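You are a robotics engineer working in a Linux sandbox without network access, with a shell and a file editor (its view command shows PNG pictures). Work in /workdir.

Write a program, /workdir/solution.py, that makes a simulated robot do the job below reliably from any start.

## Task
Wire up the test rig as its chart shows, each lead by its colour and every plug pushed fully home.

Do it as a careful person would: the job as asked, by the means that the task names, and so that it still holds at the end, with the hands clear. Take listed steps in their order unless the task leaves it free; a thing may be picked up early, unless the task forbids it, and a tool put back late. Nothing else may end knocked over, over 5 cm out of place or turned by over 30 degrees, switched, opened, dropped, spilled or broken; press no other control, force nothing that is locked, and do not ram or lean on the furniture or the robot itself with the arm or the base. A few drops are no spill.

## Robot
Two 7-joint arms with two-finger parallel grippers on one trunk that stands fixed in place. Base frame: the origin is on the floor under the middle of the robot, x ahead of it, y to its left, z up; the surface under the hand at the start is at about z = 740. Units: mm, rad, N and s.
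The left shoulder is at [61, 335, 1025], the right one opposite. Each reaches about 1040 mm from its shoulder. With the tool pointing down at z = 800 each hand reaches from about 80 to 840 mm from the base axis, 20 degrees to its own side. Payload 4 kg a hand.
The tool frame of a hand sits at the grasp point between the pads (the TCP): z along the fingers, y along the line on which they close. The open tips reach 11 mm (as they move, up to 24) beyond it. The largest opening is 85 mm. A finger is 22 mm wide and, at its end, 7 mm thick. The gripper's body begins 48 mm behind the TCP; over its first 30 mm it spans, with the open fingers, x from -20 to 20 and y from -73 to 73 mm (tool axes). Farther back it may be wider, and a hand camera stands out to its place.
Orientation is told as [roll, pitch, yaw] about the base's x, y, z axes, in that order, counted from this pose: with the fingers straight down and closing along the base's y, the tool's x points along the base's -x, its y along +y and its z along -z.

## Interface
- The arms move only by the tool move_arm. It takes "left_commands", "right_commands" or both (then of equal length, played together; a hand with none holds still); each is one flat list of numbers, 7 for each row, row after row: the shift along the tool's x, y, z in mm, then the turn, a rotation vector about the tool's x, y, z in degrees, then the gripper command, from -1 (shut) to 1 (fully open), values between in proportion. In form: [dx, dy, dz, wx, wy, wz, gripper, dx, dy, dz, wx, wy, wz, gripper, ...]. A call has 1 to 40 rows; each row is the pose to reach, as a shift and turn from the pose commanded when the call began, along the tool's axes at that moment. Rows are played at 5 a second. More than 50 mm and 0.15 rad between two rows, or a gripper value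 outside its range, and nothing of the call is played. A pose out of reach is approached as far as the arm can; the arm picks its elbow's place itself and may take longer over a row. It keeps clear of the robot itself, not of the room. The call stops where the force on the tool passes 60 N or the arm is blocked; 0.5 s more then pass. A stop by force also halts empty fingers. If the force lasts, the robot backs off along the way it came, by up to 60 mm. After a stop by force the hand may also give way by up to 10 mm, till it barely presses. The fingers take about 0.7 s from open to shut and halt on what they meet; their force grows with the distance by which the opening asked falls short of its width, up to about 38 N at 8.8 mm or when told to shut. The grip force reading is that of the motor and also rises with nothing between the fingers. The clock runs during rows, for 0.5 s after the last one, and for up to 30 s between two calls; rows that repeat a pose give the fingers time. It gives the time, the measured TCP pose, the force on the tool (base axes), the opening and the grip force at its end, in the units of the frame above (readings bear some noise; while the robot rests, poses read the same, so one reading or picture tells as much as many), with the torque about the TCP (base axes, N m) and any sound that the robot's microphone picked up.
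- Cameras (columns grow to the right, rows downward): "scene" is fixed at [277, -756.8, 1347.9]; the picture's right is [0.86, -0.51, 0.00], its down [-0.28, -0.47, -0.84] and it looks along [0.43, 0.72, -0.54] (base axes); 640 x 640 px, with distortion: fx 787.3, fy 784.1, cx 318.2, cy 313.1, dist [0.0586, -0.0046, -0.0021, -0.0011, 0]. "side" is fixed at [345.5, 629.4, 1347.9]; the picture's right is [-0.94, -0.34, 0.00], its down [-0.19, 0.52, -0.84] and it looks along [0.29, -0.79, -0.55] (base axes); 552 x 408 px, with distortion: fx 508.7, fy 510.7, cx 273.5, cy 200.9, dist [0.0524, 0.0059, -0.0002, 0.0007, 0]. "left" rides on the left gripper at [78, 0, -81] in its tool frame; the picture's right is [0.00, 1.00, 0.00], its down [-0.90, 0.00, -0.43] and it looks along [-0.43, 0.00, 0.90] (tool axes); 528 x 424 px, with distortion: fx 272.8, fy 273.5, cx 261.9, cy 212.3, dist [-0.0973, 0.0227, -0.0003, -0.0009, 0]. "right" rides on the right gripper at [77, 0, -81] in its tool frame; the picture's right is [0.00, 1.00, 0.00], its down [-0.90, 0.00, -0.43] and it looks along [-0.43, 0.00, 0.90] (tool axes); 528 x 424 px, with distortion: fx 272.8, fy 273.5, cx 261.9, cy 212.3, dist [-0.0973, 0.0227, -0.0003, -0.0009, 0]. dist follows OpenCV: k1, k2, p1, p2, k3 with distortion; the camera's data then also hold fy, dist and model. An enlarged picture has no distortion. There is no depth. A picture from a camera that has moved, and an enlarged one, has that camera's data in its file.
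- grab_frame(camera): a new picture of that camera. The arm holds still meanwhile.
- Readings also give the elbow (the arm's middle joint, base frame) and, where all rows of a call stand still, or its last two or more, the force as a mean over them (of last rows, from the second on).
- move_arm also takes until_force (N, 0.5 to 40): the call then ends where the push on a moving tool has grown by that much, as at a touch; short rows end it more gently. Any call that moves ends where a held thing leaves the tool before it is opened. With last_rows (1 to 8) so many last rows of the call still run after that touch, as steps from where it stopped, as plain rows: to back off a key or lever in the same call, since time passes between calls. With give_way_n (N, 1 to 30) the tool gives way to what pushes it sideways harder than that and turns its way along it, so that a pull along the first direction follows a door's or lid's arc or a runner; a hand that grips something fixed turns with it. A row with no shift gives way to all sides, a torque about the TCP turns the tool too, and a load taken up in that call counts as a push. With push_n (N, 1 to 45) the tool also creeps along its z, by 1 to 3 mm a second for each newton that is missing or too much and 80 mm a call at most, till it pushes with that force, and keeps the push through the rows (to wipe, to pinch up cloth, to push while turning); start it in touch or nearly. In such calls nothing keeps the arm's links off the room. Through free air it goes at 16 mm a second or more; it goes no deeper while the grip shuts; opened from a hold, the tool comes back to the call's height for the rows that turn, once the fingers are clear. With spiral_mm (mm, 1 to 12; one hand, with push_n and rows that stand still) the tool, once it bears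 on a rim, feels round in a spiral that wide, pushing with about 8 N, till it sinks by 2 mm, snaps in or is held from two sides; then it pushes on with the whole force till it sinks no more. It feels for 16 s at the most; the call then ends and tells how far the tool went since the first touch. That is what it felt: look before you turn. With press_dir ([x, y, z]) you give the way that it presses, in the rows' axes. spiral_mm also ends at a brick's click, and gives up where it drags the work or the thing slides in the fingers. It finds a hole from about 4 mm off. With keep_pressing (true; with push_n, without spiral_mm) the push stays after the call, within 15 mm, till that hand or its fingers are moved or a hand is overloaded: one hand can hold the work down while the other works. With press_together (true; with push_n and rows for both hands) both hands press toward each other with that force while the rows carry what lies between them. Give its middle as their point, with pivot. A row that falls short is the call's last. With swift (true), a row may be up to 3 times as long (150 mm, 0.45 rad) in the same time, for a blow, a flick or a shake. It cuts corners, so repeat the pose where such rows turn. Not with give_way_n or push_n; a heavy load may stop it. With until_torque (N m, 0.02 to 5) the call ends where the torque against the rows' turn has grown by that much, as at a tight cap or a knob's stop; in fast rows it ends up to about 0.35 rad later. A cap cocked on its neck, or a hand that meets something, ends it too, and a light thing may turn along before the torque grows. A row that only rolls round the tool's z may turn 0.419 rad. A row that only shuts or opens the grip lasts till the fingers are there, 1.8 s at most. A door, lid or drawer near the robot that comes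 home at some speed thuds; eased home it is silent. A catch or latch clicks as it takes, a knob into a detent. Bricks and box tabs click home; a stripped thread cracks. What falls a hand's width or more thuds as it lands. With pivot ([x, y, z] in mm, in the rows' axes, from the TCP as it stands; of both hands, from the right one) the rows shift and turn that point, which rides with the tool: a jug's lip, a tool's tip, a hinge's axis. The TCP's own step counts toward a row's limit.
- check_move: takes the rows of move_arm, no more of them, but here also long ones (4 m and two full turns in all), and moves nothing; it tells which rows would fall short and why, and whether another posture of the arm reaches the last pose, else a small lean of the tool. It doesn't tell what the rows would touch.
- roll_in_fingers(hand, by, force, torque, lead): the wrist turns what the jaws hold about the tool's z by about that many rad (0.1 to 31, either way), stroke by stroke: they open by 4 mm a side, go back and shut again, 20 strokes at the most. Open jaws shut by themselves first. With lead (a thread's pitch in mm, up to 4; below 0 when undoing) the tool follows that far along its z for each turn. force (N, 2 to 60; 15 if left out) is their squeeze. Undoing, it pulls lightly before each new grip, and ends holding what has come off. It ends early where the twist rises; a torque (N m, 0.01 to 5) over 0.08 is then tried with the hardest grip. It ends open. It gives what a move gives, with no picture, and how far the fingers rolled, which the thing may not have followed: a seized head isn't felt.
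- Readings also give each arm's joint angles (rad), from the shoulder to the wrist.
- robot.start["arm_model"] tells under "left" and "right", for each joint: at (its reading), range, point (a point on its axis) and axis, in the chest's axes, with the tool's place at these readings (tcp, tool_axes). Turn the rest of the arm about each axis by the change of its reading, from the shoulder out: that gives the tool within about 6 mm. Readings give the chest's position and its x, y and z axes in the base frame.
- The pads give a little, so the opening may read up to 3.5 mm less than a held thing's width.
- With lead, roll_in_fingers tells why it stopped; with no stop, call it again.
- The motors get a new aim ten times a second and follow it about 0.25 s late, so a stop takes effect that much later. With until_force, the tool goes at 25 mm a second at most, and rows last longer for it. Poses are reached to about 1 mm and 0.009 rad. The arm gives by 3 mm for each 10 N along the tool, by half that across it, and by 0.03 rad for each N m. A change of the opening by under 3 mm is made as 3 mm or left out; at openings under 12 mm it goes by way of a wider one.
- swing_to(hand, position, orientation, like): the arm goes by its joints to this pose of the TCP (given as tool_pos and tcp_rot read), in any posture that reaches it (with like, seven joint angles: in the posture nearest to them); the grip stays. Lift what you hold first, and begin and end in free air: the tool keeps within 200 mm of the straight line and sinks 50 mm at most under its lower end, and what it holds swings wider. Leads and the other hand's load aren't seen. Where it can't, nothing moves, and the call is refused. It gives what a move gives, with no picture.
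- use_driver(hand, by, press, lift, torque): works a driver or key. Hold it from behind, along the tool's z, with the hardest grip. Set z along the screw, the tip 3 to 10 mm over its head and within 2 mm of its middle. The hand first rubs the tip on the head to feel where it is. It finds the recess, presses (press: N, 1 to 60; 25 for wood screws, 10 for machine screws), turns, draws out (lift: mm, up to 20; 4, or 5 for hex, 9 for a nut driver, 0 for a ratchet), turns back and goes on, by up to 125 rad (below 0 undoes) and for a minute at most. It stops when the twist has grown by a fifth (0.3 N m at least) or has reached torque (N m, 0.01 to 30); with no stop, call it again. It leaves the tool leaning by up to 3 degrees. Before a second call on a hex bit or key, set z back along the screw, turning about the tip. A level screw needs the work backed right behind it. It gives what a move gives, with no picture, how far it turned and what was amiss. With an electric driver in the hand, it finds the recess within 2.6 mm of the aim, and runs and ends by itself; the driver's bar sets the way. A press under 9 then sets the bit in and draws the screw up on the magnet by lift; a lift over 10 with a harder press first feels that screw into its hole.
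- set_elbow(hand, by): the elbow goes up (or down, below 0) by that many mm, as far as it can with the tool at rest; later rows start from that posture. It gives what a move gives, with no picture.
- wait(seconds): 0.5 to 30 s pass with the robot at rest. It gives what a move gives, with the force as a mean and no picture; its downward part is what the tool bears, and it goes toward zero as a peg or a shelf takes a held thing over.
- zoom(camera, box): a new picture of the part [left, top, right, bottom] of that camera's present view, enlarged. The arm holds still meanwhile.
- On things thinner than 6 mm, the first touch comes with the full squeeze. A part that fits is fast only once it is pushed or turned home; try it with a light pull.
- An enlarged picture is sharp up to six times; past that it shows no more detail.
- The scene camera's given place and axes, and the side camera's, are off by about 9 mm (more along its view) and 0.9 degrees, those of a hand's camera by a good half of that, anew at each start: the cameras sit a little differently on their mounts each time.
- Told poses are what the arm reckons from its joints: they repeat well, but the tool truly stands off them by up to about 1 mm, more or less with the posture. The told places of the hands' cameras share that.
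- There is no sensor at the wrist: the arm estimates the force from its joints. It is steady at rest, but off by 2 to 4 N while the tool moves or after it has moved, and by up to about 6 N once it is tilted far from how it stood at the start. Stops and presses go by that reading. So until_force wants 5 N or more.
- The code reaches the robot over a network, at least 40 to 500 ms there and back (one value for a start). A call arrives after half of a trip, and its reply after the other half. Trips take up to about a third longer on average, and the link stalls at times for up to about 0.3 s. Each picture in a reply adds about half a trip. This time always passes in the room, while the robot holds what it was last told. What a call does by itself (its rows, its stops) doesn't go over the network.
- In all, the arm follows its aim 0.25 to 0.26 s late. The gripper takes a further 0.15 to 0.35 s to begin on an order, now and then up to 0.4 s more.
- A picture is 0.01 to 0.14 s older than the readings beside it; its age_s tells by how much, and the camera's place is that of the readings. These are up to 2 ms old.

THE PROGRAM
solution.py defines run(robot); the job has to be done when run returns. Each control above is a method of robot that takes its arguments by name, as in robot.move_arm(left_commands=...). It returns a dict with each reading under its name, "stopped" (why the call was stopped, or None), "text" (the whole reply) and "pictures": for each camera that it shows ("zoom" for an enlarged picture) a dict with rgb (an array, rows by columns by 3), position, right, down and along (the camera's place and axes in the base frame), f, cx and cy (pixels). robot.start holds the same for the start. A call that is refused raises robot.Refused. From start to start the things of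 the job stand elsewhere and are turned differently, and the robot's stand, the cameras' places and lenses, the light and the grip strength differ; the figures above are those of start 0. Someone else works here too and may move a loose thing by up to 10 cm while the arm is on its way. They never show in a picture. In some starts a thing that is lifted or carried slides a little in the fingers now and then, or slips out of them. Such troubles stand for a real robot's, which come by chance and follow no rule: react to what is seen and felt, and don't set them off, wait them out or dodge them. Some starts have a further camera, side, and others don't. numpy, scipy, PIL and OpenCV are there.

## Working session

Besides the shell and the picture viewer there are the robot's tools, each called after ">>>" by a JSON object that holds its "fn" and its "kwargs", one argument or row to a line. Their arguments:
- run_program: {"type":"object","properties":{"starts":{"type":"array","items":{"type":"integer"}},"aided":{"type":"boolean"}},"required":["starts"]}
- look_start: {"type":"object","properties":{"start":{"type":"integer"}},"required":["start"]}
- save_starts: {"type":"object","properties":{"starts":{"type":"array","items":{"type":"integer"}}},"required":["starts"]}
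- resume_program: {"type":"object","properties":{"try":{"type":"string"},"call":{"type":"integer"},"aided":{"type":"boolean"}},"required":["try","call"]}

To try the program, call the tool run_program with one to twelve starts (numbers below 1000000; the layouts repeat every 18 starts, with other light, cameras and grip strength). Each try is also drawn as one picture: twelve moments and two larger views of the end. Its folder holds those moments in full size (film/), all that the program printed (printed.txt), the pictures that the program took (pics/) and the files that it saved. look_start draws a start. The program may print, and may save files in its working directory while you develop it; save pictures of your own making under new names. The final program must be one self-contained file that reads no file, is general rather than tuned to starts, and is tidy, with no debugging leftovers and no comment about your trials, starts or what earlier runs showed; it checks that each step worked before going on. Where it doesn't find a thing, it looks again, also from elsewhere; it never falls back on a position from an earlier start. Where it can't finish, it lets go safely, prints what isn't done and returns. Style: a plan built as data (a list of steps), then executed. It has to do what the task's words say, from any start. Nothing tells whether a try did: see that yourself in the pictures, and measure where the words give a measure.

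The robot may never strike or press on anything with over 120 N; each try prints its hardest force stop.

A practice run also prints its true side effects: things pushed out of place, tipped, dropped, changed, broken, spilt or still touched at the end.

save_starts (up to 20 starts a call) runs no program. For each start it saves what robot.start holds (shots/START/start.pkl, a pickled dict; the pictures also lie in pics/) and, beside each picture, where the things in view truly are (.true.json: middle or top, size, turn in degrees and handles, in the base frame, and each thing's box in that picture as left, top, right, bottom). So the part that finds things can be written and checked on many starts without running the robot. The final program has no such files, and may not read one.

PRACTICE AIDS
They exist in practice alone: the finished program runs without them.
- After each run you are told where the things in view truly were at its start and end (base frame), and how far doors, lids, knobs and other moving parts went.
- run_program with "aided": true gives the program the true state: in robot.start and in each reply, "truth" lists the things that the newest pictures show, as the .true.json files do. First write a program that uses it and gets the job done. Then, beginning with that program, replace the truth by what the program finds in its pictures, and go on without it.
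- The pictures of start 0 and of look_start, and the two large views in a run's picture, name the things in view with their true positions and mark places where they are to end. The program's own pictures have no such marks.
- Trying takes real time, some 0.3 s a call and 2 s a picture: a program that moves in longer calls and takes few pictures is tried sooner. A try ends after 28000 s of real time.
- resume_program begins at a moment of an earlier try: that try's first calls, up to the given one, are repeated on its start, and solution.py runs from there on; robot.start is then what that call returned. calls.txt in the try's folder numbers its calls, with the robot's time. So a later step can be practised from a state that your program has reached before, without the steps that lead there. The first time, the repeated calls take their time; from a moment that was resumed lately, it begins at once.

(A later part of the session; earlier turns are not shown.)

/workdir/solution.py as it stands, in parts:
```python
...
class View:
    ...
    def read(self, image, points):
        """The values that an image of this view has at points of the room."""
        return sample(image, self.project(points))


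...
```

```bash
cd /workdir && cat src/g_job.py
```

```text
# --------------------------------------------------------------------------
# The steps of the job
# --------------------------------------------------------------------------

PATIENCE = 3  # failures of one step, after which its lead is taken anew
GIVE_UP = 12  # failures with one lead


class Lead:
    """A lead, its two sockets by the hand that serves each, and how far it has come."""

    def __init__(self, colour, ends):
        self.colour = colour
        self.kind = FLAT if ends[0] in SLOTS else ROUND
        self.sockets = dict(zip(HANDS, sorted(ends, key=lambda name: -SOCKETS[name][1])))
        self.seen_at = None  # where it last lay
        self.by_cord = None  # the hand that holds its cord
        self.off_middle = 0.0  # how far from its middle the cord is held
        self.held = {}  # by hand: the plug's pose in the tool's frame
        self.home = set()  # the hands whose plugs are fully in
        self.loose = set()  # the hands whose plugs stand in their sockets, but not fully in
        self.afresh = False  # whether it is to be put down and taken anew
        self.in_the_way = False  # whether it is to be taken off another lead
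        self.made_way = False  # whether it has been laid elsewhere or has changed turns

    def in_hand(self):
        return bool(self.held or self.by_cord)


class Job:
    def __init__(self, robot):
        self.arms = Arms(robot)
        self.rig = self.chart = self.table = None
        self.wide = []  # the views in which the board was found
        self.leads = []
        self.step = None  # the step under way
        self.failures = Counter()  # by step
        self.upset = False  # whether a step has just failed
        self.surveyed = self.inspected = self.clear = False

    @property
    def retry(self):
        """How often the step under way has failed."""
        return self.failures[self.step]

    def socket(self, name):
        return self.rig @ pose(None, SOCKETS[name])

    def free_sockets(self):
        taken = [lead.sockets[hand] for lead in self.leads for hand in lead.home | lead.loose]
        return [name for name in SOCKETS if name not in taken]

    def needs_a_look(self):
        """Whether a plug was heard to come out, and the hands are free to see which."""
        return POP in self.arms.heard and self.surveyed and not any(lead.in_hand() for lead in self.leads)

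    def room(self):
        return Room(self.rig, self.chart, [lead.sockets.values() for lead in self.leads if len(lead.home) == 2])

    def travel(self, goals, rest=0):
        """Take hands to poses by a way that is high over the table."""
        arms = self.arms
        arms.move({hand: raised(arms.commanded[hand]) for hand in goals},
                  {hand: raised(goal) for hand, goal in goals.items()}, goals, step=45, rest=rest)

    def stand_clear(self):
        self.travel({hand: rest_pose(hand) for hand in HANDS})
        self.clear = True

    # ---- looking around

    def overview(self, shift=(0, 0, 0)):
        for hand in HANDS:
            if not self.arms.in_posture(hand):
                self.arms.move({hand: raised(self.arms.commanded[hand])})
                self.arms.swing(hand, overview_pose(hand, (-60, 60, 0)))
        self.travel({hand: overview_pose(hand, shift) for hand in HANDS}, rest=1)
        return [self.arms.look(hand) for hand in HANDS]

    def survey_rig(self):
        """Find the board, then measure the sockets from several sides with both cameras."""
        for shift in ((0, 0, 0), (70, -40, 30), (-40, 60, 40)):
            self.wide = self.overview(shift)
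            rig = find_board(self.wide)
            if rig is not None:
                break
        else:
            raise Trouble("the rig is not in sight")
        spots = {"left": carry(rig, [0, 165, 0]), "right": carry(rig, [0, -95, 10])}
        points = carry(rig, list(SOCKETS.values()))
        points, yaw, views = {"left": points[3:], "right": points[:7]}, heading(rig[:3, 0]), []
        doubt = 23.0 + 7 * self.retry
        for turns, lean, far in (((30, 25), 8, 250), ((-25, -30), 8, 250), ((-35, 35), 38, 230), ((0, 0), 38, 250)):
            far += 15 * self.retry + 40 * (self.rig is not None)
            self.arms.move({hand: tool_seeing(aim(yaw + change, lean), spots[hand], far)
                            for hand, change in zip(HANDS, turns)}, step=45, rest=1)
            views += [self.arms.zoom(hand, points[hand], doubt - 1) for hand in HANDS]
        self.rig = fit_rig(views, rig, doubt, self.free_sockets(), calibrate=self.rig is None)
        self.surveyed = True

    def read_wiring(self):
        place = np.array([-80, 20, 240]) + self.retry * np.array([12, -10, -8])
        self.arms.move({hand: pose(aim(0, 46), carry(self.rig, place + [0, SIDE[hand] * 140, 0])) for hand in HANDS},
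                       step=45, rest=1)
        views = [self.arms.look(hand) for hand in HANDS]
        self.chart = find_chart(views, self.rig)
        leads = [Lead(colour, ends) for colour, ends in read_chart(views, self.chart).items()]
        self.leads = sorted(leads, key=lambda lead: (
            lead.kind.flat, SOCKETS[lead.sockets["right"]][1], -SOCKETS[lead.sockets["right"]][0]))
        self.map_table(self.wide + views)
        for lead in self.leads:
            print("%s: %s to %s" % (lead.colour, lead.sockets["right"], lead.sockets["left"]))

    def map_table(self, views):
        self.table = TableMap(views, self.rig, self.chart, (640, -30), (340, 520))

    def look_down(self, place, roll=0):
        """An enlarged view of a place on the table, or None if it is out of reach."""
        hand = "left" if place[1] > self.rig[1, 3] + 20 else "right"
        tools = [tool_seeing(aim(0, lean, roll), place, 250) for lean in ((24, 10, 34, 0) if roll else (10, 22, 34, 0))]
        tool = next((tool for tool in tools if within_reach(hand, tool)), None)
        if tool is None:
            return None
        self.arms.opening.update({hand: 24.0 for hand in HANDS})
        self.travel(alone_at(hand, tool), rest=1)
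        return self.arms.zoom(hand, place, 140)

    def look_at_lead(self, lead, place):
        """Look closely, and again if only a part shows. Returns the lead's line and the map, or None."""
        for last in (False, False, True):
            view = self.look_down(place)
            table = view and TableMap([view], self.rig, self.chart, place[:2], (220, 220))
            line = view and table.trace(lead.colour)
            if line is None:
                return None
            least = 0.4 if last and self.retry else 0.85
            if least < len(line) / LEAD_LENGTH < 1.45 and view.holds(view.project(line), 10).all():
                if on_board(self.rig, line).any() or self.retry:
                    views = [self.look_down(line.mean(0), roll) for roll in (20, -20)]
                    line = true_line(line, view.eye, [other for other in views if other], lead.colour)
                return line, table
            place = line.mean(0)
        return None

    def find_lead(self, lead):
        for shift in (None, (0, 0, 0), (60, 110, 0), (-60, -40, 30)):
            if shift is not None:
                self.map_table(self.overview(shift))
            places = [lead.seen_at] if shift is None and lead.seen_at is not None else self.table.hints(lead.colour)
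            for place in places:
                found = self.look_at_lead(lead, place)
                if found:
                    lead.seen_at = found[0].mean(0)
                    return found
        raise Trouble("the %s lead is not in sight" % lead.colour)

    # ---- getting a plug into each hand

    def clear_away(self, other, lead):
        """Have a lead that is in another's way taken first: a thin one to be wired, a stiff one to be put aside."""
        if lead.kind.flat and other.kind.flat:
            self.leads.remove(other)
            self.leads.insert(self.leads.index(lead), other)
            lead.made_way = other.made_way = True
        else:
            other.in_the_way = True
        raise Trouble("the %s lead is in the way of the %s one" % (other.colour, lead.colour))

    def choose_pinch(self, lead, line, table):
        """The hand and the tool's pose with which to pinch a lying cord.

        A limp cord whose plugs could not be taken is pinched nearer to one end, so that they hang apart.
        """
        missed = self.failures[Job.take_first, lead] + self.failures[Job.take_second, lead]
        aside = 38 * (lead.kind.flat and missed >= PATIENCE)
        others = {other: table.points(other.colour) for other in self.leads if other is not lead and not other.home}
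        grips = cord_grips(line, np.vstack([np.zeros((0, 3)), *others.values()]), self.room(), aside)
        for other, points in others.items():
            near = (np.linalg.norm(points - line[len(line) // 2], axis=1) < 30).sum() > 5
            crowded = near and (not grips or grips[0][0] > 0.6 * CROWDED)
            on_top = lead.kind.flat and other.kind.flat and table.lies_over(other.colour, line)
            if (crowded or on_top) and not (other.made_way or lead.in_the_way):
                self.clear_away(other, lead)
        for _, hand, down, lead.off_middle in grips[4 * (self.retry // 2):][:16]:
            if self.arms.reaches(hand, raised(down), down):
                return hand, down
        raise Trouble("the %s lead lies where it can't be gripped" % lead.colour)

    def pinch(self, hand, tool):
        """Shut the fingers on a cord; where they hardly feel it, again a little farther along. Returns the width."""
        arms = self.arms
        for along in (0, 4, -4):
            if along:
                arms.grip(hand, 14)
                arms.play({hand: [shifted(tool, 8 * UP)] * 2})
            arms.play({hand: [shifted(tool, along * np.cross(tool[:3, 1], UP))] * 2})
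            if arms.grip(hand, 0) > 0.5:
                break
        return arms.width(hand)

    def pick_up(self, lead):
        """Pinch the cord at its bend and lift it, so that both plugs hang free."""
        arms = self.arms
        line, table = self.find_lead(lead)
        hand, down = self.choose_pinch(lead, line, table)
        spot = carry(down, PAD_CORNER)
        self.travel(alone_at(hand, shifted(down, 55 * UP)), rest=1)
        shift = cord_shift(arms.zoom(hand, spot, 50), lead.colour, line[np.linalg.norm(line - spot, axis=1) < 45])
        if shift is None:
            raise Trouble("the %s lead is no longer where it was" % lead.colour)
        down = shifted(down, shift)
        arms.move({hand: shifted(down, 14 * UP)}, step=25)
        arms.play(arms.tracks([{hand: shifted(down, 3 * UP)}, {hand: shifted(down, -5 * UP)}], 2), until_force=5)
        height = carry(arms.tool(hand), PAD_CORNER)[2] - spot[2]
        if height > 3.5:
            raise Trouble("the fingers met something over the %s cord" % lead.colour)
        width = self.pinch(hand, shifted(arms.commanded[hand], -UP * np.clip(height + 3.2, 0, 5.0)))
        if abs(width - lead.kind.pinched) > 2.0 or width < SHUT:
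            raise Trouble("the fingers did not get the %s cord" % lead.colour)
        lead.by_cord = hand
        to_plugs = unit((line[0] + line[-1]) / 2 - spot) * [1, 1, 0]
        start = arms.commanded[hand]
        lifted = shifted(start, 80 * to_plugs + (250 + lead.off_middle) * UP)
        arms.move({hand: shifted(start, 50 * to_plugs + 100 * UP)}, {hand: lifted}, step=30)
        arms.move({hand: shifted(between(lifted, self.hang_pose(lead), 0.4), 60 * UP)})

    def hang_pose(self, lead):
        hand = lead.by_cord
        yaw = inward(hand, 40)
        height = (124 if lead.kind.flat else 132) + max(0, lead.off_middle - 10)
        return tool_at(aim(yaw, 30, inward(hand, 20)), HUB + turn("z", yaw) @ [-15, 0, height])

    def other_side(self, hand):
        """A turn that shows a hand another side of the hanging lead after each failure."""
        return about(HUB, inward(hand, 35 * (self.retry % PATIENCE)))

    def spot_plug(self, lead, hand, guess, lean, choose):
        """Look for a hanging plug near a guess, from several places if need be."""
        for back, aside, reach in ((75, 0, 60), (110, 35, 100), (110, -25, 100)):
            tool = backed(guess @ pose(None, [0, SIDE[hand] * aside, 0]) @ grip_on(lead.kind, lean), back)
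            self.arms.move({hand: tool}, rest=1)
            view = self.arms.zoom(hand, carry(guess, [0, 0, 8]), reach)
            plug = choose(find_plugs(view, lead.colour, lead.kind, guess, reach))
            if plug is not None:
                return plug
        raise Trouble("no %s plug hangs in sight" % lead.colour)

    def choose_grip(self, lead, hand, plug, yaw, lean, swivels):
        """The best way to take a hanging plug: a turn of the other hand about it, and the tool's pose then."""
        arms, holder, ways = self.arms, OTHER[hand], []
        for swivel in swivels:
            turned = about(plug[:3, 3], inward(hand, swivel))
            ways += [(cost + 0.3 * angle_between(tool, arms.commanded[hand]) + (swivel != 0) * (18 + abs(swivel) / 7),
                      swivel, turned, tool) for cost, tool in plug_grips(hand, lead.kind, turned @ plug, yaw, lean)]
        ways = [(swivel, turned, tool) for cost, swivel, turned, tool in sorted(ways, key=lambda way: way[0])[:250]
                if within_reach(hand, backed(tool, 40)) and hands_gap(tool, turned @ arms.commanded[holder]) > 4]
        for swivel, turned, tool in ways[:2] + ways[2:120:8]:
            if arms.reaches(hand, backed(tool, 40), tool) and (
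                    not swivel or arms.reaches(holder, turned @ arms.commanded[holder])):
                return turned if swivel else None, tool
        raise Trouble("the %s plug hangs where it can't be taken" % lead.colour)

    def take(self, lead, hand, guess, lean, choose):
        """Close in on a hanging plug, looking again till it hangs still in front of the fingers, and grip it."""
        arms, kind, holder, yaw = self.arms, lead.kind, OTHER[hand], heading(guess[:3, 0])
        plug, moved, swivels = self.spot_plug(lead, hand, guess, lean, choose), np.inf, (0, 30, 55, 80, 105, 125, -20)
        for _ in range(9):
            turned, grip = self.choose_grip(lead, hand, plug, yaw, lean, swivels)
            if turned is not None:
                arms.move({hand: backed(arms.commanded[hand], 30)}, {holder: turned @ arms.commanded[holder]},
                          step=25, rest=8)
                plug, moved, swivels = turned @ plug, np.inf, (0, 25, -25)
            front = in_front(grip, plug)
            aside = np.linalg.norm((inverse(front) @ arms.commanded[hand])[:2, 3])
            if aside < 5.0 and moved < 3.0:
                break
            arms.move(*[{hand: backed(front, back)} for back in ((70, 40) if aside > 20 else (40,))], step=25, rest=1)
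            view = arms.zoom(hand, carry(plug, [0, 0, 6]), 32)
            facing = pose(upright(heading(-grip[:3, 0]), plug[:3, 2]), plug[:3, 3])
< truncated lines 280-349 >
...rees), []
        for ahead, up, tilt in ((0, 0, 0), (0, -5, 0), (4, 0, -12), (-4, 0, 12), (0, 5, 0), (5, -4, 0), (-5, -4, 0)):
            fits.append(fit_plug(views, lead.colour, lead.kind, expected @ pose(turn("y", tilt), [ahead, 0, up]), prior))
            if all(agree.sum() > max(25, 0.6 * len(agree)) for agree in fits[-1][1]):
                break
        plug, agreement = max(fits, key=lambda fit: sum(np.sqrt(agree.sum()) for agree in fit[1]))
        if all(wrong_way_round(view, lead.colour, lead.kind, plug) for view in views):
            return None
        return plug if all(agree.sum() > max(12, 0.3 * len(agree)) for agree in agreement) else None

    def measure_plugs(self, lead):
        """Hold the plugs side by side, and see with both cameras how each sits in its fingers."""
        arms = self.arms
        places = {hand: pose(upright(inward(hand, 42)), HUB + [0, SIDE[hand] * 55, -15]) for hand in HANDS}
        arms.move({hand: places[hand] @ inverse(lead.held[hand]) for hand in HANDS}, step=30, rest=1)
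        for hand in HANDS:
            views = [arms.zoom(eye, carry(places[hand], [0, 0, 5]), 26) for eye in HANDS]
            plug = self.fit_held(lead, hand, views, (8, 0.7, 8), (1.5, 15, 2))
            if plug is None or not holds_well(lead.kind, inverse(arms.tool(hand)) @ plug):
                del lead.held[hand]
                self.let_go(hand)
                raise Trouble("the %s plug sits badly in the %s hand" % (lead.colour, hand))
            lead.held[hand] = inverse(arms.tool(hand)) @ plug

    # ---- plugging in

    def seat_of(self, lead, hand):
        """The pose of a hand's plug when it is home."""
        yaw = 0 if lead.kind.flat else inward(hand, 30 if hand == "right" else 25)
        return self.socket(lead.sockets[hand]) @ pose(turn("z", yaw))

    def over_socket(self, lead, hand, height):
        """The tool pose that has the plug's tip at a height over its socket."""
        return shifted(self.seat_of(lead, hand), UP * (height + lead.kind.nose)) @ inverse(lead.held[hand])

    def socket_views(self, name):
        """A view from each hand, each shifted so that the socket lies just where it is seen."""
        point = self.socket(name)[:3, 3]
        views = {hand: self.arms.zoom(hand, point + 16 * UP, 27) for hand in HANDS}
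        for view in views.values():
            for pixel in find_rings(view, self.rig, 4.5, [name], 0.42 if name in SLOTS else 0.6).values():
                view.centre = view.centre + pixel - view.project(point)
        return views

    def check_rig(self, lead):
        """Make sure that the rig has not been moved."""
        points = [self.socket(name)[:3, 3] for name in lead.sockets.values()]
        if not any(find_rings(self.arms.zoom(hand, points, 25), self.rig, 4.5, self.free_sockets()) for hand in HANDS):
            self.surveyed = False
            raise Trouble("the rig is no longer where it was")

    def bring_over(self, lead, hand):
        """Bring a plug over its socket, and the other hand to where it sees that from the side."""
        arms, other = self.arms, OTHER[hand]
        hover, socket = self.over_socket(lead, hand, 6), self.socket(lead.sockets[hand])
        if other in lead.held:
            beside = socket @ pose(turn("z", inward(other, (39 if lead.kind.flat else 33) + 7 * (self.retry % 2))),
                                   [-40, 135, 60] if lead.kind.flat else [-20, 105, 55])
            watch = beside @ inverse(lead.held[other])
            arms.move({hand: shifted(hover, [-30, 0, 100]), other: shifted(watch, [-30, 0, 70])}, step=35, rest=1)
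            self.check_rig(lead)
            arms.move({hand: shifted(hover, 25 * UP), other: shifted(watch, 10 * UP)}, step=35)
        else:
            choices = watch_poses(other, socket[:3, 3], self.room(), hover)
            watch = next((tool for tool in choices[2 * self.retry:] + choices if arms.reaches(other, tool)), None)
            if watch is None:
                raise Trouble("there is no place from which to see %s" % lead.sockets[hand])
            arms.move({hand: shifted(hover, 40 * UP), other: watch}, step=35)
        arms.move({hand: hover, other: watch}, step=15, rest=1)

    def settle(self, hand, target, point):
        """Correct a hand's pose till a point of its tool is where it should be."""
        arms = self.arms
        for _ in range(4):
            error = target @ inverse(arms.tool(hand))
            if np.linalg.norm((carry(target, point) - carry(arms.tool(hand), point))[:2]) < 0.3:
                return
            arms.play({hand: [error @ arms.commanded[hand]] * 2})

    def press(self, lead, hand):
        """Push a plug straight down, step by step, and ease off. Returns whether it snapped home."""
        arms, tip = self.arms, carry(lead.held[hand], lead.kind.tip)
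        start, asked, idle = arms.tool(hand), arms.commanded[hand], arms.force(hand)[2]
        level = self.socket(lead.sockets[hand])[2, 3]
        arms.heard.discard(SNAP)
        for _ in range(24):
            tool = arms.tool(hand)
            depth, push = level - carry(tool, tip)[2], arms.force(hand)[2] - idle
            if SNAP in arms.heard or push > (11 if depth < 2.5 else 36) or depth > lead.kind.nose + 2.5:
                break
            goal = shifted(start, UP * (carry(tool, tip)[2] - carry(start, tip)[2] - 3.0))
            if arms.play({hand: [between(arms.commanded[hand], goal @ inverse(tool) @ arms.commanded[hand], 0.8)]}):
                break
        arms.play({hand: [shifted(asked, UP * (arms.tool(hand)[2, 3] - start[2, 3]))] * 2})
        return SNAP in arms.heard

    def sight_plug(self, lead, hand):
        """See how a hovering plug stands to its socket, and put that right. Returns how far it was off."""
        arms, views = self.arms, self.socket_views(lead.sockets[hand])
        plug = self.fit_held(lead, hand, list(views.values()), (3, 1.5, 3), (1.5, 5, 2))
        if plug is None:
            plug = self.fit_held(lead, hand, [views[hand]], (0.25, 1.5, 1.0), (1.5, 0.7, 2))
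        if plug is None:
            raise Trouble("the %s plug can't be made out over %s" % (lead.colour, lead.sockets[hand]))
        lead.held[hand] = inverse(arms.tool(hand)) @ plug
        if carry(inverse(lead.held[hand]), PAD_CORNER)[2] < 0 or lean_on(lead.held[hand]) > 67:
            lead.afresh = True
            raise Trouble("the %s plug has given way between the fingers" % lead.colour)
        hover = self.over_socket(lead, hand, 6)
        off = np.linalg.norm((hover - arms.tool(hand))[:3, 3])
        if off > 3.5:
            arms.move({hand: hover}, step=8, rest=1)
        return off

    def plug_in(self, lead, hand):
        """Line the plug up with its socket by sight, press it home and let go. On the rim, try a little beside."""
        arms = self.arms
        self.bring_over(lead, hand)
        for nudge in ((0, 0), (1.2, 0), (-1.2, 0), (0, 1.0), (0, -1.0), (2.4, 0), (-2.4, 0)):
            if all(self.sight_plug(lead, hand) > 3.5 for _ in range(3)):
                raise Trouble("the %s plug does not stay over %s" % (lead.colour, lead.sockets[hand]))
            low = shifted(self.over_socket(lead, hand, 1.5), self.seat_of(lead, hand)[:3, :2] @ nudge)
            arms.move({hand: low}, rest=1)
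            self.settle(hand, low, carry(lead.held[hand], lead.kind.tip))
            if self.press(lead, hand):
                del lead.held[hand]
                lead.home.add(hand)
                self.inspected = False
                return self.withdraw(hand, lead.kind.width + 6.5)
            arms.move({hand: self.over_socket(lead, hand, 6)}, step=8, rest=1)
        raise Trouble("the %s plug does not go into %s" % (lead.colour, lead.sockets[hand]))

    def standing(self, ends, view):
        """For the plugs that a view shows in their sockets: how far each stands out more than the rest."""
        heights = {}
        for lead, hand in ends:
            seat = self.seat_of(lead, hand)
            prior = near_to(seat, (1, 1, 20), (3, 3, 3))
            fits = [fit_plug([view], lead.colour, lead.kind, shifted(seat, height * UP), prior) for height in (0, 4)]
            plug, (agree,) = max(fits, key=lambda fit: fit[1][0].sum())
            if agree.sum() > 45:
                heights[lead, hand] = plug[2, 3] - seat[2, 3]
        level = np.clip(np.median([*heights.values()] or [0]), -2.5, 2.5)
        return {end: height - level for end, height in heights.items()}

    def inspect(self):
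        """Look at every plug that was pushed in, from both sides; a doubtful one again from elsewhere."""
        doubts = {(lead, hand): [] for lead in self.leads for hand in lead.home}
        popped = POP in self.arms.heard
        for yaw, lean in ((35, 32), (15, 40), (45, 15)):
            if not doubts:
                break
            self.travel({hand: tool_seeing(aim(inward(hand, yaw), lean), carry(self.rig, [-10, 40 + SIDE[hand] * 75, 10]),
                                           340, 22) for hand in HANDS}, rest=1)
            for kind in {lead.kind for lead, _ in doubts}:
                ends = [(lead, hand) for lead in self.leads if lead.kind is kind for hand in lead.home]
                points = [self.seat_of(*end)[:3, 3] + 10 * UP for end in ends]
                views = [self.arms.zoom(hand, points, 22) for hand in HANDS]
                seen = [self.standing(ends, view) for view in views]
                for lead, hand in [end for end in ends if end in doubts]:
                    heights = [found[lead, hand] for found in seen if (lead, hand) in found]
                    if heights and min(heights) < 1.2:
                        del doubts[lead, hand]
                    elif heights:
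                        doubts[lead, hand].append("high")
                    elif any(find_rings(view, self.rig, 3.0, [lead.sockets[hand]], 0.8) for view in views):
                        doubts[lead, hand].append("empty")
        for (lead, hand), findings in doubts.items():
            if len(findings) > 1 or popped:
                print("setback: the %s plug is not home in %s" % (lead.colour, lead.sockets[hand]))
                self.failures[Job.inspect, lead] += 2
                lead.home.discard(hand)
                lead.loose |= {hand} if "high" in findings else set()
            else:
                print("the %s plug snapped into %s, but can't be seen there" % (lead.colour, lead.sockets[hand]))
        self.arms.heard.discard(POP)
        self.inspected, self.clear = True, False

    # ---- after a setback

    def take_stock(self):
        """Find out what the hands still hold, and move them out of whatever they touch."""
        arms, holders = self.arms, set()
        self.upset = False
        for lead in self.leads:
            for hand in [hand for hand in lead.held if not self.grips_plug(lead, hand)]:
                del lead.held[hand]
                if lead.held or lead.home:
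                    self.withdraw(hand, OPEN + 10)
                else:
                    lead.by_cord, lead.afresh = hand, True
            lead.afresh |= bool(lead.by_cord) and arms.width(lead.by_cord) < SHUT
            holders |= {lead.by_cord, *lead.held}
        for hand in HANDS:
            low = arms.commanded[hand][2, 3] < TABLE_Z + 125
            if hand in holders and low:
                arms.move({hand: shifted(arms.commanded[hand], 25 * UP)}, step=10)
            elif hand not in holders and (low or arms.opening[hand] < 15):
                self.let_go(hand)
                self.travel({hand: rest_pose(hand)})
        if not holders - {None} and self.rig is not None and not all(map(arms.in_posture, HANDS)):
            self.overview()

    def choose_spot(self, hand, length):
        """Look for a bare part of the table on which a hand can lay a hanging length of cord."""
        self.travel({eye: overview_pose(eye, (-40, 30, 90 * (eye == hand))) for eye in HANDS}, rest=1)
        table = TableMap([self.arms.look(eye) for eye in HANDS], self.rig, self.chart, (535, 0), (145, 330))
        wanted = np.array([max(self.rig[0, 3] - 190, 450), SIDE[hand] * 20, CORD_Z])
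        return next((spot for spot in table.clear_spots(wanted)
                     if within_reach(hand, *laying_poses(hand, spot, 0, length))), wanted)

    def lay_down(self, lead):
        """Put down what the hands hold of a lead: on a bare part of the table, unless one end is plugged in."""
        arms = self.arms
        for hand in list(lead.held)[0 if lead.home else 1:]:
            del lead.held[hand]
            self.withdraw(hand, OPEN)
        hand = lead.by_cord or next(iter(lead.held), None)
        if hand and self.retry < PATIENCE:
            arms.move({hand: shifted(arms.commanded[hand], UP * max(0, 1130 - arms.commanded[hand][2, 3]))})
            if self.retry == 1 and not arms.in_posture(hand):
                arms.swing(hand, overview_pose(hand, (-40, 30, 90)))
            yaws, length = ((0,), 150) if lead.by_cord else ((65, 45, 25, 0)[self.retry:], 185)
            lead.seen_at, other = self.choose_spot(hand, length), OTHER[hand]
            ways = [laying_poses(hand, lead.seen_at, yaw, length) for yaw in yaws]
            over, *slope, low = next((way for way in ways if arms.reaches(hand, *way)), ways[-1])
            arms.move({hand: over, other: shifted(rest_pose(other), [0, SIDE[other] * 100, 0])}, step=35)
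            arms.move(*[{hand: tool} for tool in slope], step=22)
            arms.play(arms.tracks([{hand: low}], 5), until_force=9)
        lead.held, lead.by_cord, lead.made_way = {}, None, True
        lead.afresh = lead.in_the_way = False
        if hand:
            self.let_go(hand)

    def unplug(self, lead, hand):
        """Draw a plug out of its socket again."""
        arms, held = self.arms, inverse(grip_on(lead.kind))
        grip = shifted(self.seat_of(lead, hand), 2 * UP * (hand in lead.loose)) @ inverse(held)
        later = [other.sockets.values() for other in self.leads[self.leads.index(lead) + 1:] if len(other.home) == 2]
        if Room(self.rig, self.chart, later).gap(grip, self.seat_of(lead, hand)[2, 3] + 10) < -8:
            raise Trouble("other leads stand in the way to %s" % lead.sockets[hand])
        arms.opening[hand] = lead.kind.width + 7.5
        self.travel(alone_at(hand, backed(grip, 60)))
        arms.move({hand: backed(grip, 20)}, {hand: grip}, step=10, rest=1)
        self.settle(hand, grip, held[:3, 3])
        arms.grip(hand, 0)
        lead.home.discard(hand)
        lead.loose.discard(hand)
        if not self.grips_plug(lead, hand):
            raise Trouble("there is no %s plug in %s" % (lead.colour, lead.sockets[hand]))
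        lead.held[hand] = held
        arms.move({hand: shifted(arms.commanded[hand], 24 * UP)}, step=3)
        arms.heard.discard(POP)
        if not lead.home:
            arms.move({hand: shifted(arms.commanded[hand], [-30, 0, 190])}, step=25)
```

```bash
cd /workdir && sh dev/build.sh y_dbg.py && python3 -c "import ast;ast.parse(open('solution.py').read())" && cat src/y_dbg.py && cat src/h_plan.py && sed -n 278,352p src/g_job.py
```

```text
import pickle, functools, traceback
np.set_printoptions(precision=1, suppress=True, linewidth=200)
DBG = dict(n=0, step='', job=None, calls=0)
def _L():
    st = DBG['job'].step
    return st[1] if st and len(st) > 1 else None
def _t(): return DBG['job'].arms.readings['time_s']
def keep(name, v, extra=None):
    pickle.dump(dict(extra=extra, pic=dict(rgb=v.rgb, right=v.told[:3,0], down=v.told[:3,1], along=v.told[:3,2], position=v.told[:3,3], f=v.focal[0], fy=v.focal[1], cx=v.centre[0], cy=v.centre[1], dist=v.dist), hand=v.hand, tools=v.tools, widths=v.widths, white=v.camera.white, seat=v.camera.seat), open(name + '.pkl', 'wb'))
    return v
def tplugs(a, colour):
    return [(np.array(t['centre']), t['yaw'], t['tilt']) for t in a.readings.get('truth', []) if t['name'] == colour + ' plug']
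def notes(a):
    return [l[:260] for l in a.readings.get('text', '').split('\n') if not l.startswith(('left_', 'right_', 'chest', 'time')) and 'joints allow' not in l]
def _view(self, hand, picture, _old=Arms.view):
    v = _old(self, hand, picture); DBG['n'] += 1; job = DBG['job']; c = _L().colour if _L() else ''
    return keep('%03d_%s_%s_%s' % (DBG['n'], c, DBG['step'], hand), v, dict(truth=tplugs(self, c), colour=c, rig=job.rig, chart=job.chart, held=dict(_L().held) if _L() else None, sockets=_L().sockets if _L() else None))
Arms.view = _view
def _note(self, reply, _old=Arms.note):
    r = _old(self, reply); DBG['calls'] += 1
    for h in HANDS:
        q = np.array(self.readings[h + '_joint angles']); R = np.array(self.robot.start['arm_model'][h]['range']); m = np.minimum(q - R[:, 0], R[:, 1] - q); m[1] = min(m[1], q[1]); m[5] = min(m[5], q[5])
        DBG.setdefault('m' + h, []).append((float(round(m.min(), 2)), int(m.argmin()) + 1)); DBG.setdefault('e' + h, []).append(round(self.readings[h + '_elbow'][2]))
    n = [l for l in notes(self) if l and not l.startswith(('stops so far', 'Picture', 'picture'))]
    if n and (reply.get('stopped') or 'heard' in reply.get('text', '') or 'reach' in reply.get('text', '')): print('      ! c%d' % DBG['calls'], n)
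    if DBG.get('press') and DBG['press'] in _L().held:
        job, hand = DBG['job'], DBG['press']; lead = _L(); p = self.tool(hand) @ lead.held[hand]; s = job.seat_of(lead, hand)
        DBG.setdefault('log', []).append(('        tip', (carry(p, lead.kind.tip) - s[:3, 3]).round(2), 'rot', np.degrees(spin_of(p[:3, :3] @ s[:3, :3].T)), 'F', self.force(hand), 'cmd', self.commanded[hand][:3, 3] - self.tool(hand)[:3, 3], self.width(hand)))
    return r
Arms.note = _note
def _init(self, robot, _old=Job.__init__):
    _old(self, robot); DBG['job'] = self
Job.__init__ = _init
def _wrap(name, top):
    old = getattr(Job, name)
    @functools.wraps(old)
    def f(self, *a, **k):
        if top:
            DBG['step'] = name.replace('_', '') + ''.join(x[0].upper() for x in a if isinstance(x, str))
            print('[%.0f s c%d p%d] %s %s %s' % (_t(), DBG['calls'], DBG['n'], name, _L().colour if _L() else '', [x for x in a if isinstance(x, str)]), 'w', self.arms.width('left'), self.arms.width('right'))
        if name == 'press': DBG['press'] = a[1]
        if name == 'settle': DBG['press'] = a[0]
        try: r = old(self, *a, **k)
        finally: DBG['press'] = None
        if name == 'press':
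            log = DBG.pop('log', [])
            for l in (log if not r else [log[max(0, len(log) - 3)], log[-1]]): print(*l)
            print('    pressed', r, len(log))
        if name == 'standing': print('    standing', a[1].hand, ['%s%s %.1f' % (l.colour[0], h[0], v) for (l, h), v in r.items()])
        if name == 'choose_grip': print('    choice', 'FACE %d' % heading(r[0][:3, 0]) if r[0] is not None else '', 'tool z', r[1][:3, 2] * 100, 'yaw %d' % heading(np.cross(r[1][:3, 1], UP)))
        if top: print('    margins', [(min(DBG.pop('m' + h, [9])), min(DBG.pop('e' + h, [9]))) for h in HANDS])
        if name == 'fit_held' and r is not None:
            t = inverse(r) @ self.arms.tool(a[1]); tr = min(tplugs(self.arms, a[0].colour), key=lambda p: np.linalg.norm(p[0] - r[:3, 3]), default=None)
            print('    held', a[1], 'corner', carry(t, PAD_CORNER), 'lean %.1f' % np.degrees(np.arctan2(t[0, 2], -t[2, 2])), 'agree', DBG['agree'], 'err', tr and carry(r, [0, 0, 5.5]) - tr[0])
        elif name == 'fit_held': print('    held NONE', DBG['agree'])
        if name == 'survey_rig': print('    rig', self.rig[:3, 3], heading(self.rig[:3, 0]))
        return r
    setattr(Job, name, f)
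for _n in dir(Job):
    if _n in ('survey_rig', 'read_wiring', 'pick_up', 'take_first', 'take_second', 'measure_plugs', 'plug_in', 'inspect', 'take_stock', 'stand_clear', 'lay_down', 'unplug', 'push_home', 'relocate_rig', 'drag_clear'): _wrap(_n, True)
    if _n in ('press', 'settle', 'fit_held', 'socket_views', 'standing', 'choose_grip'): _wrap(_n, False)
def fit_plug(*a, _old=fit_plug, **k):
    r = _old(*a, **k); DBG['agree'] = ['%d/%d' % (x.sum(), len(x)) for x in r[1]]; return r
def find_plugs(view, colour, kind, guess, reach, _old=find_plugs):
    r = _old(view, colour, kind, guess, reach); tr = tplugs(DBG['job'].arms, colour); R = turn('z', heading(guess[:3, 0])).T
    print('    p%d plugs' % DBG['n'], [(R @ (p[:3, 3] - guess[:3, 3]), 'tilt', R @ p[:3, 2] * 57, 'yaw %d' % wrap(heading(p[:3, 0]) - heading(guess[:3, 0])), 'err', min((R @ (carry(p, [0, 0, 5.5]) - t[0]) for t in tr), key=np.linalg.norm, default=None)) for p in r], 'true', [R @ (t[0] - guess[:3, 3] - [0, 0, 5.5]) for t in tr] if len(r) < 1 else '')
    return r
def cord_shift(*a, _old=cord_shift):
    r = _old(*a); print('    cord shift', r, 'at', a[2].mean(0)); return r
def cord_grips(*a, _old=cord_grips):
    r = _old(*a); print('    line', len(a[0]), 'z', a[0][::30, 2].round(), 'grips', [(round(c), h[0], round(heading(-t[:3, 0])), o) for c, h, t, o in r[:3]]); return r
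def find_rings(view, rig, reach, names=SOCKETS, least=0.68, _old=find_rings):
    r = _old(view, rig, reach, names, least)
    if len(names) == 1: print('    ring', view.hand, [((p - view.project(carry(rig, SOCKETS[n]))) / view.scale(carry(rig, SOCKETS[n]))) for n, p in r.items()])
    return r
def detours(*a, _old=detours):
    print('    DETOUR'); return _old(*a)
def _spread(self, hand, _old=Arms.spread_elbow):
    n, z, T = DBG['calls'], self.readings[hand + '_elbow'][2], self.tool(hand); _old(self, hand)
    if DBG['calls'] > n: print('    elbow', hand, z, '->', self.readings[hand + '_elbow'][2], (self.tool(hand) - T)[:3, 3], self.joints(hand))
Arms.spread_elbow = _spread
def _grip(self, hand, opening, _old=Arms.grip):
    w = _old(self, hand, opening); print('    grip', hand, opening, '->', w, 'corner', carry(self.tool(hand), PAD_CORNER)); return w
Arms.grip = _grip
def _lag(self, hand, _old=Arms.lag):
    r = _old(self, hand); DBG.setdefault('lag', []).append(r); return r
Arms.lag = _lag
def _move(self, *w, _old=Arms.move, **k):
    try: return _old(self, *w, **k)
    except Trouble as e:
        print('    MOVE', e, traceback.extract_stack()[-2].name, traceback.extract_stack()[-2].lineno, [(h, w[-1][h][:3, 3] - self.tool(h)[:3, 3], round(stretch(h, w[-1][h])), np.array(self.readings[h + '_joint angles'])) for h in w[-1]]); raise
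Arms.move = _move

def execute(job, plan, _old=execute):
    try: _old(job, plan)
    except (ValueError, IndexError, cv2.error): traceback.print_exc(file=__import__('sys').stdout); raise
    except Exception as e: DBG.setdefault('setbacks', []).append('%.0fs %s: %s' % (_t(), DBG['step'], str(e)[:70])); raise
def run(robot, _old=run):
    import sys; out = sys.stdout; sys.stdout = open('log.txt', 'w', buffering=1)
    try: _old(robot)
    finally: sys.stdout = out
    print(open('log.txt').read().splitlines()[-1][:200]); print('SETBACKS', len(DBG.get('setbacks', [])), *DBG.get('setbacks', [])[:8], sep='\n  '); print('HOME', [len(l.home) for l in DBG['job'].leads], 'lag', np.percentile(DBG['lag'], [50, 90, 100]))
# --------------------------------------------------------------------------
# The plan: a list of steps, each an action with its arguments
# --------------------------------------------------------------------------

def failures(job, lead):
    return sum(count for step, count in job.failures.items() if lead in step)


def steps_for(job, lead):
    """The steps that are left for a lead."""
    if lead.in_hand() and (lead.afresh or lead.in_the_way or not job.surveyed or failures(job, lead) >= GIVE_UP):
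        return [(Job.lay_down, lead)]
    if lead.in_the_way and job.surveyed and job.failures[Job.pick_up, lead] < PATIENCE:
        return [(Job.pick_up, lead), (Job.lay_down, lead)]
    if len(lead.home) == 2 or not job.surveyed or failures(job, lead) >= GIVE_UP:
        return []
    if lead.home and lead.held:
        return [(Job.plug_in, lead, *lead.held)]
    if lead.home and lead.loose:
        return [(Job.unplug, lead, *lead.loose), (Job.plug_in, lead, *lead.loose)]
    if lead.held:
        steps = [(Job.take_second, lead)] * (len(lead.held) < 2)
    elif lead.home or lead.loose:
        steps = [(Job.unplug, lead, max(lead.home | lead.loose)), (Job.take_second, lead)]
    else:
        steps = [(Job.pick_up, lead)] * (not lead.by_cord) + [(Job.take_first, lead), (Job.take_second, lead)]
    return steps + [(Job.measure_plugs, lead), (Job.plug_in, lead, "right"), (Job.plug_in, lead, "left")]


def make_plan(job):
    """All steps that are left, as far as they can be told now."""
    def worth_trying(action):
        return [(action,)] if job.failures[action,] <= PATIENCE else []

    if job.upset and worth_trying(Job.take_stock):
        return [(Job.take_stock,)]
    if job.needs_a_look() and worth_trying(Job.inspect):
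        return [(Job.inspect,)]
    plan = []
    for lead in sorted(job.leads, key=lambda lead: not lead.in_hand()):
        steps = steps_for(job, lead)
        if (Job.lay_down, lead) in steps:
            return steps
        plan += steps
    if not job.surveyed:
        plan = worth_trying(Job.survey_rig)
    elif not job.leads:
        plan = worth_trying(Job.read_wiring)
    elif plan or not job.inspected:
        plan += worth_trying(Job.inspect)
    return plan or ([] if job.clear else worth_trying(Job.stand_clear))


def execute(job, plan):
    for job.step in plan:
        action, *arguments = job.step
        action(job, *arguments)
        if job.needs_a_look():
            break


def run(robot):
    """Carry out the plan, and after each setback plan anew from what has been reached."""
    job = Job(robot)
    while plan := make_plan(job):
        try:
            execute(job, plan)
        except (Trouble, robot.Refused, ValueError, IndexError, cv2.error) as trouble:
            print("setback:", trouble)
            if job.step != (Job.take_stock,):
                del job.failures[Job.take_stock,]
            job.failures[job.step] += 1
            job.upset = True
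            if len(job.step) > 1 and job.retry % PATIENCE == 0:
                job.step[1].afresh = job.step[1].in_hand()
    missing = ["%s lead at %s" % (lead.colour, lead.sockets[hand])
               for lead in job.leads for hand in HANDS if hand not in lead.home]
    if missing or not job.leads:
        print("not done:", ", ".join(missing) or "the rig and its chart were not made out")
    elif not job.inspected:
        print("not done: all plugs snapped in, but they could not be looked over")
    else:
        print("done: all leads are plugged in as the chart shows")
            view = arms.zoom(hand, carry(plug, [0, 0, 6]), 32)
            facing = pose(upright(heading(-grip[:3, 0]), plug[:3, 2]), plug[:3, 3])
            again = min(find_plugs(view, lead.colour, kind, facing, 25),
                        default=None, key=lambda found: np.linalg.norm(found[:3, 3] - plug[:3, 3]))
            if again is None:
                plug, moved = self.spot_plug(lead, hand, guess, lean, choose), np.inf
            else:
                plug, moved = again, np.linalg.norm(np.cross(again[:3, 3] - plug[:3, 3], unit(plug[:3, 3] - view.eye)))
        else:
            raise Trouble("the %s plug does not come to rest" % lead.colour)
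        arms.move({hand: backed(front, 20)}, {hand: front}, {hand: grip}, step=12, rest=1)
        if abs(arms.grip(hand, 0) - kind.width) > 1.3:
            self.let_go(hand)
            raise Trouble("the fingers did not get the %s plug" % lead.colour)
        lead.held[hand] = squared(inverse(arms.tool(hand)) @ plug)

    def let_go(self, hand):
        self.arms.grip(hand, OPEN)
        self.arms.move({hand: backed(self.arms.commanded[hand], 45)}, step=15)

    def withdraw(self, hand, opening):
        """Let go, then draw the hand away and point its fingers down, so that no cord stays hooked on them."""
        tool = self.arms.commanded[hand]
        ahead = unit(np.cross(tool[:3, 1], UP))
        self.arms.grip(hand, opening)
        clear = tool_at(aim(heading(ahead), 15), carry(tool, PAD_CORNER) - 115 * ahead + 30 * UP)
        self.arms.move({hand: backed(tool, 45)}, {hand: clear}, step=15, rest=2)
        self.arms.move({hand: raised(clear)})

    def take_first(self, lead):
        """The free hand takes the plug that hangs farther from the hand that holds the cord."""
        holder, hand = lead.by_cord, OTHER[lead.by_cord]
        guess = pose(upright(inward(hand, 45)), HUB)
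        far = turn("z", inward(holder, 45))[:, 0] - UP * (lead.off_middle > 15) * 2
        self.arms.opening[hand] = OPEN
        hang = self.other_side(hand) @ self.hang_pose(lead)
        self.arms.move({holder: hang, hand: backed(guess @ grip_on(lead.kind), 75)}, rest=6)
        self.take(lead, hand, guess, 50, lambda plugs: max(plugs, key=lambda plug: plug[:3, 3] @ far, default=None))
        lead.by_cord = None
        self.let_go(holder)

    def take_second(self, lead):
        """The other plug now hangs from the first: below it if the cord is thin, beside it if it is stiff."""
        arms, (holder,) = self.arms, lead.held
        hand = OTHER[holder]
        if lead.kind.flat:
            hold = self.other_side(hand) @ tool_at(aim(0, 8, inward(holder, 20)), HUB + [0, SIDE[holder] * 20, 75])
            guess, lean = pose(upright(inward(hand, 17)), HUB + [12, 0, -108]), 49
        else:
            toward, tilt = -turn("z", inward(hand, 45))[:, 0], (0, 0.55, -0.25)[self.retry % PATIENCE]
            hold = pose(upright(inward(holder, 45), UP + tilt * toward), HUB) @ inverse(lead.held[holder])
            guess = pose(upright(inward(hand, 52), UP + 0.22 * toward), HUB + (45 + 40 * tilt) * toward - 58 * UP)
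            lean = 45
        arms.opening[hand] = OPEN
        near = backed(guess @ grip_on(lead.kind, lean), 75)
        tight = passing_gap(arms.commanded, {**arms.commanded, hand: near}) < 10
        aside = shifted(arms.commanded[hand], [-40, SIDE[hand] * 110, -40]) if tight else near
        arms.move({hand: aside}, {holder: hold, hand: near}, rest=4)
        corner = carry(hold, PAD_CORNER)
        self.take(lead, hand, guess, lean, lambda plugs: min(
            (plug for plug in plugs if np.linalg.norm(plug[:3, 3] - corner) > 28),
            key=lambda plug: np.linalg.norm((plug - guess)[:3, 3]), default=None))

    def grips_plug(self, lead, hand):
        return abs(self.arms.width(hand) - lead.kind.width) < 1.8

    def fit_held(self, lead, hand, views, shifts, degrees):
        """The pose in the room of the plug in a hand, or None if the views do not agree on one."""
        if not all(self.grips_plug(lead, holder) for holder in lead.held):
            raise Trouble("a %s plug has slipped from the fingers" % lead.colour)
        expected = self.arms.tool(hand) @ squared(lead.held[hand])
        prior, fits = near_to(expected, shifts, degrees), []
        for ahead, up, tilt in ((0, 0, 0), (0, -5, 0), (4, 0, -12), (-4, 0, 12), (0, 5, 0), (5, -4, 0), (-5, -4, 0)):
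            fits.append(fit_plug(views, lead.colour, lead.kind, expected @ pose(turn("y", tilt), [ahead, 0, up]), prior))
            if all(agree.sum() > max(25, 0.6 * len(agree)) for agree in fits[-1][1]):
```

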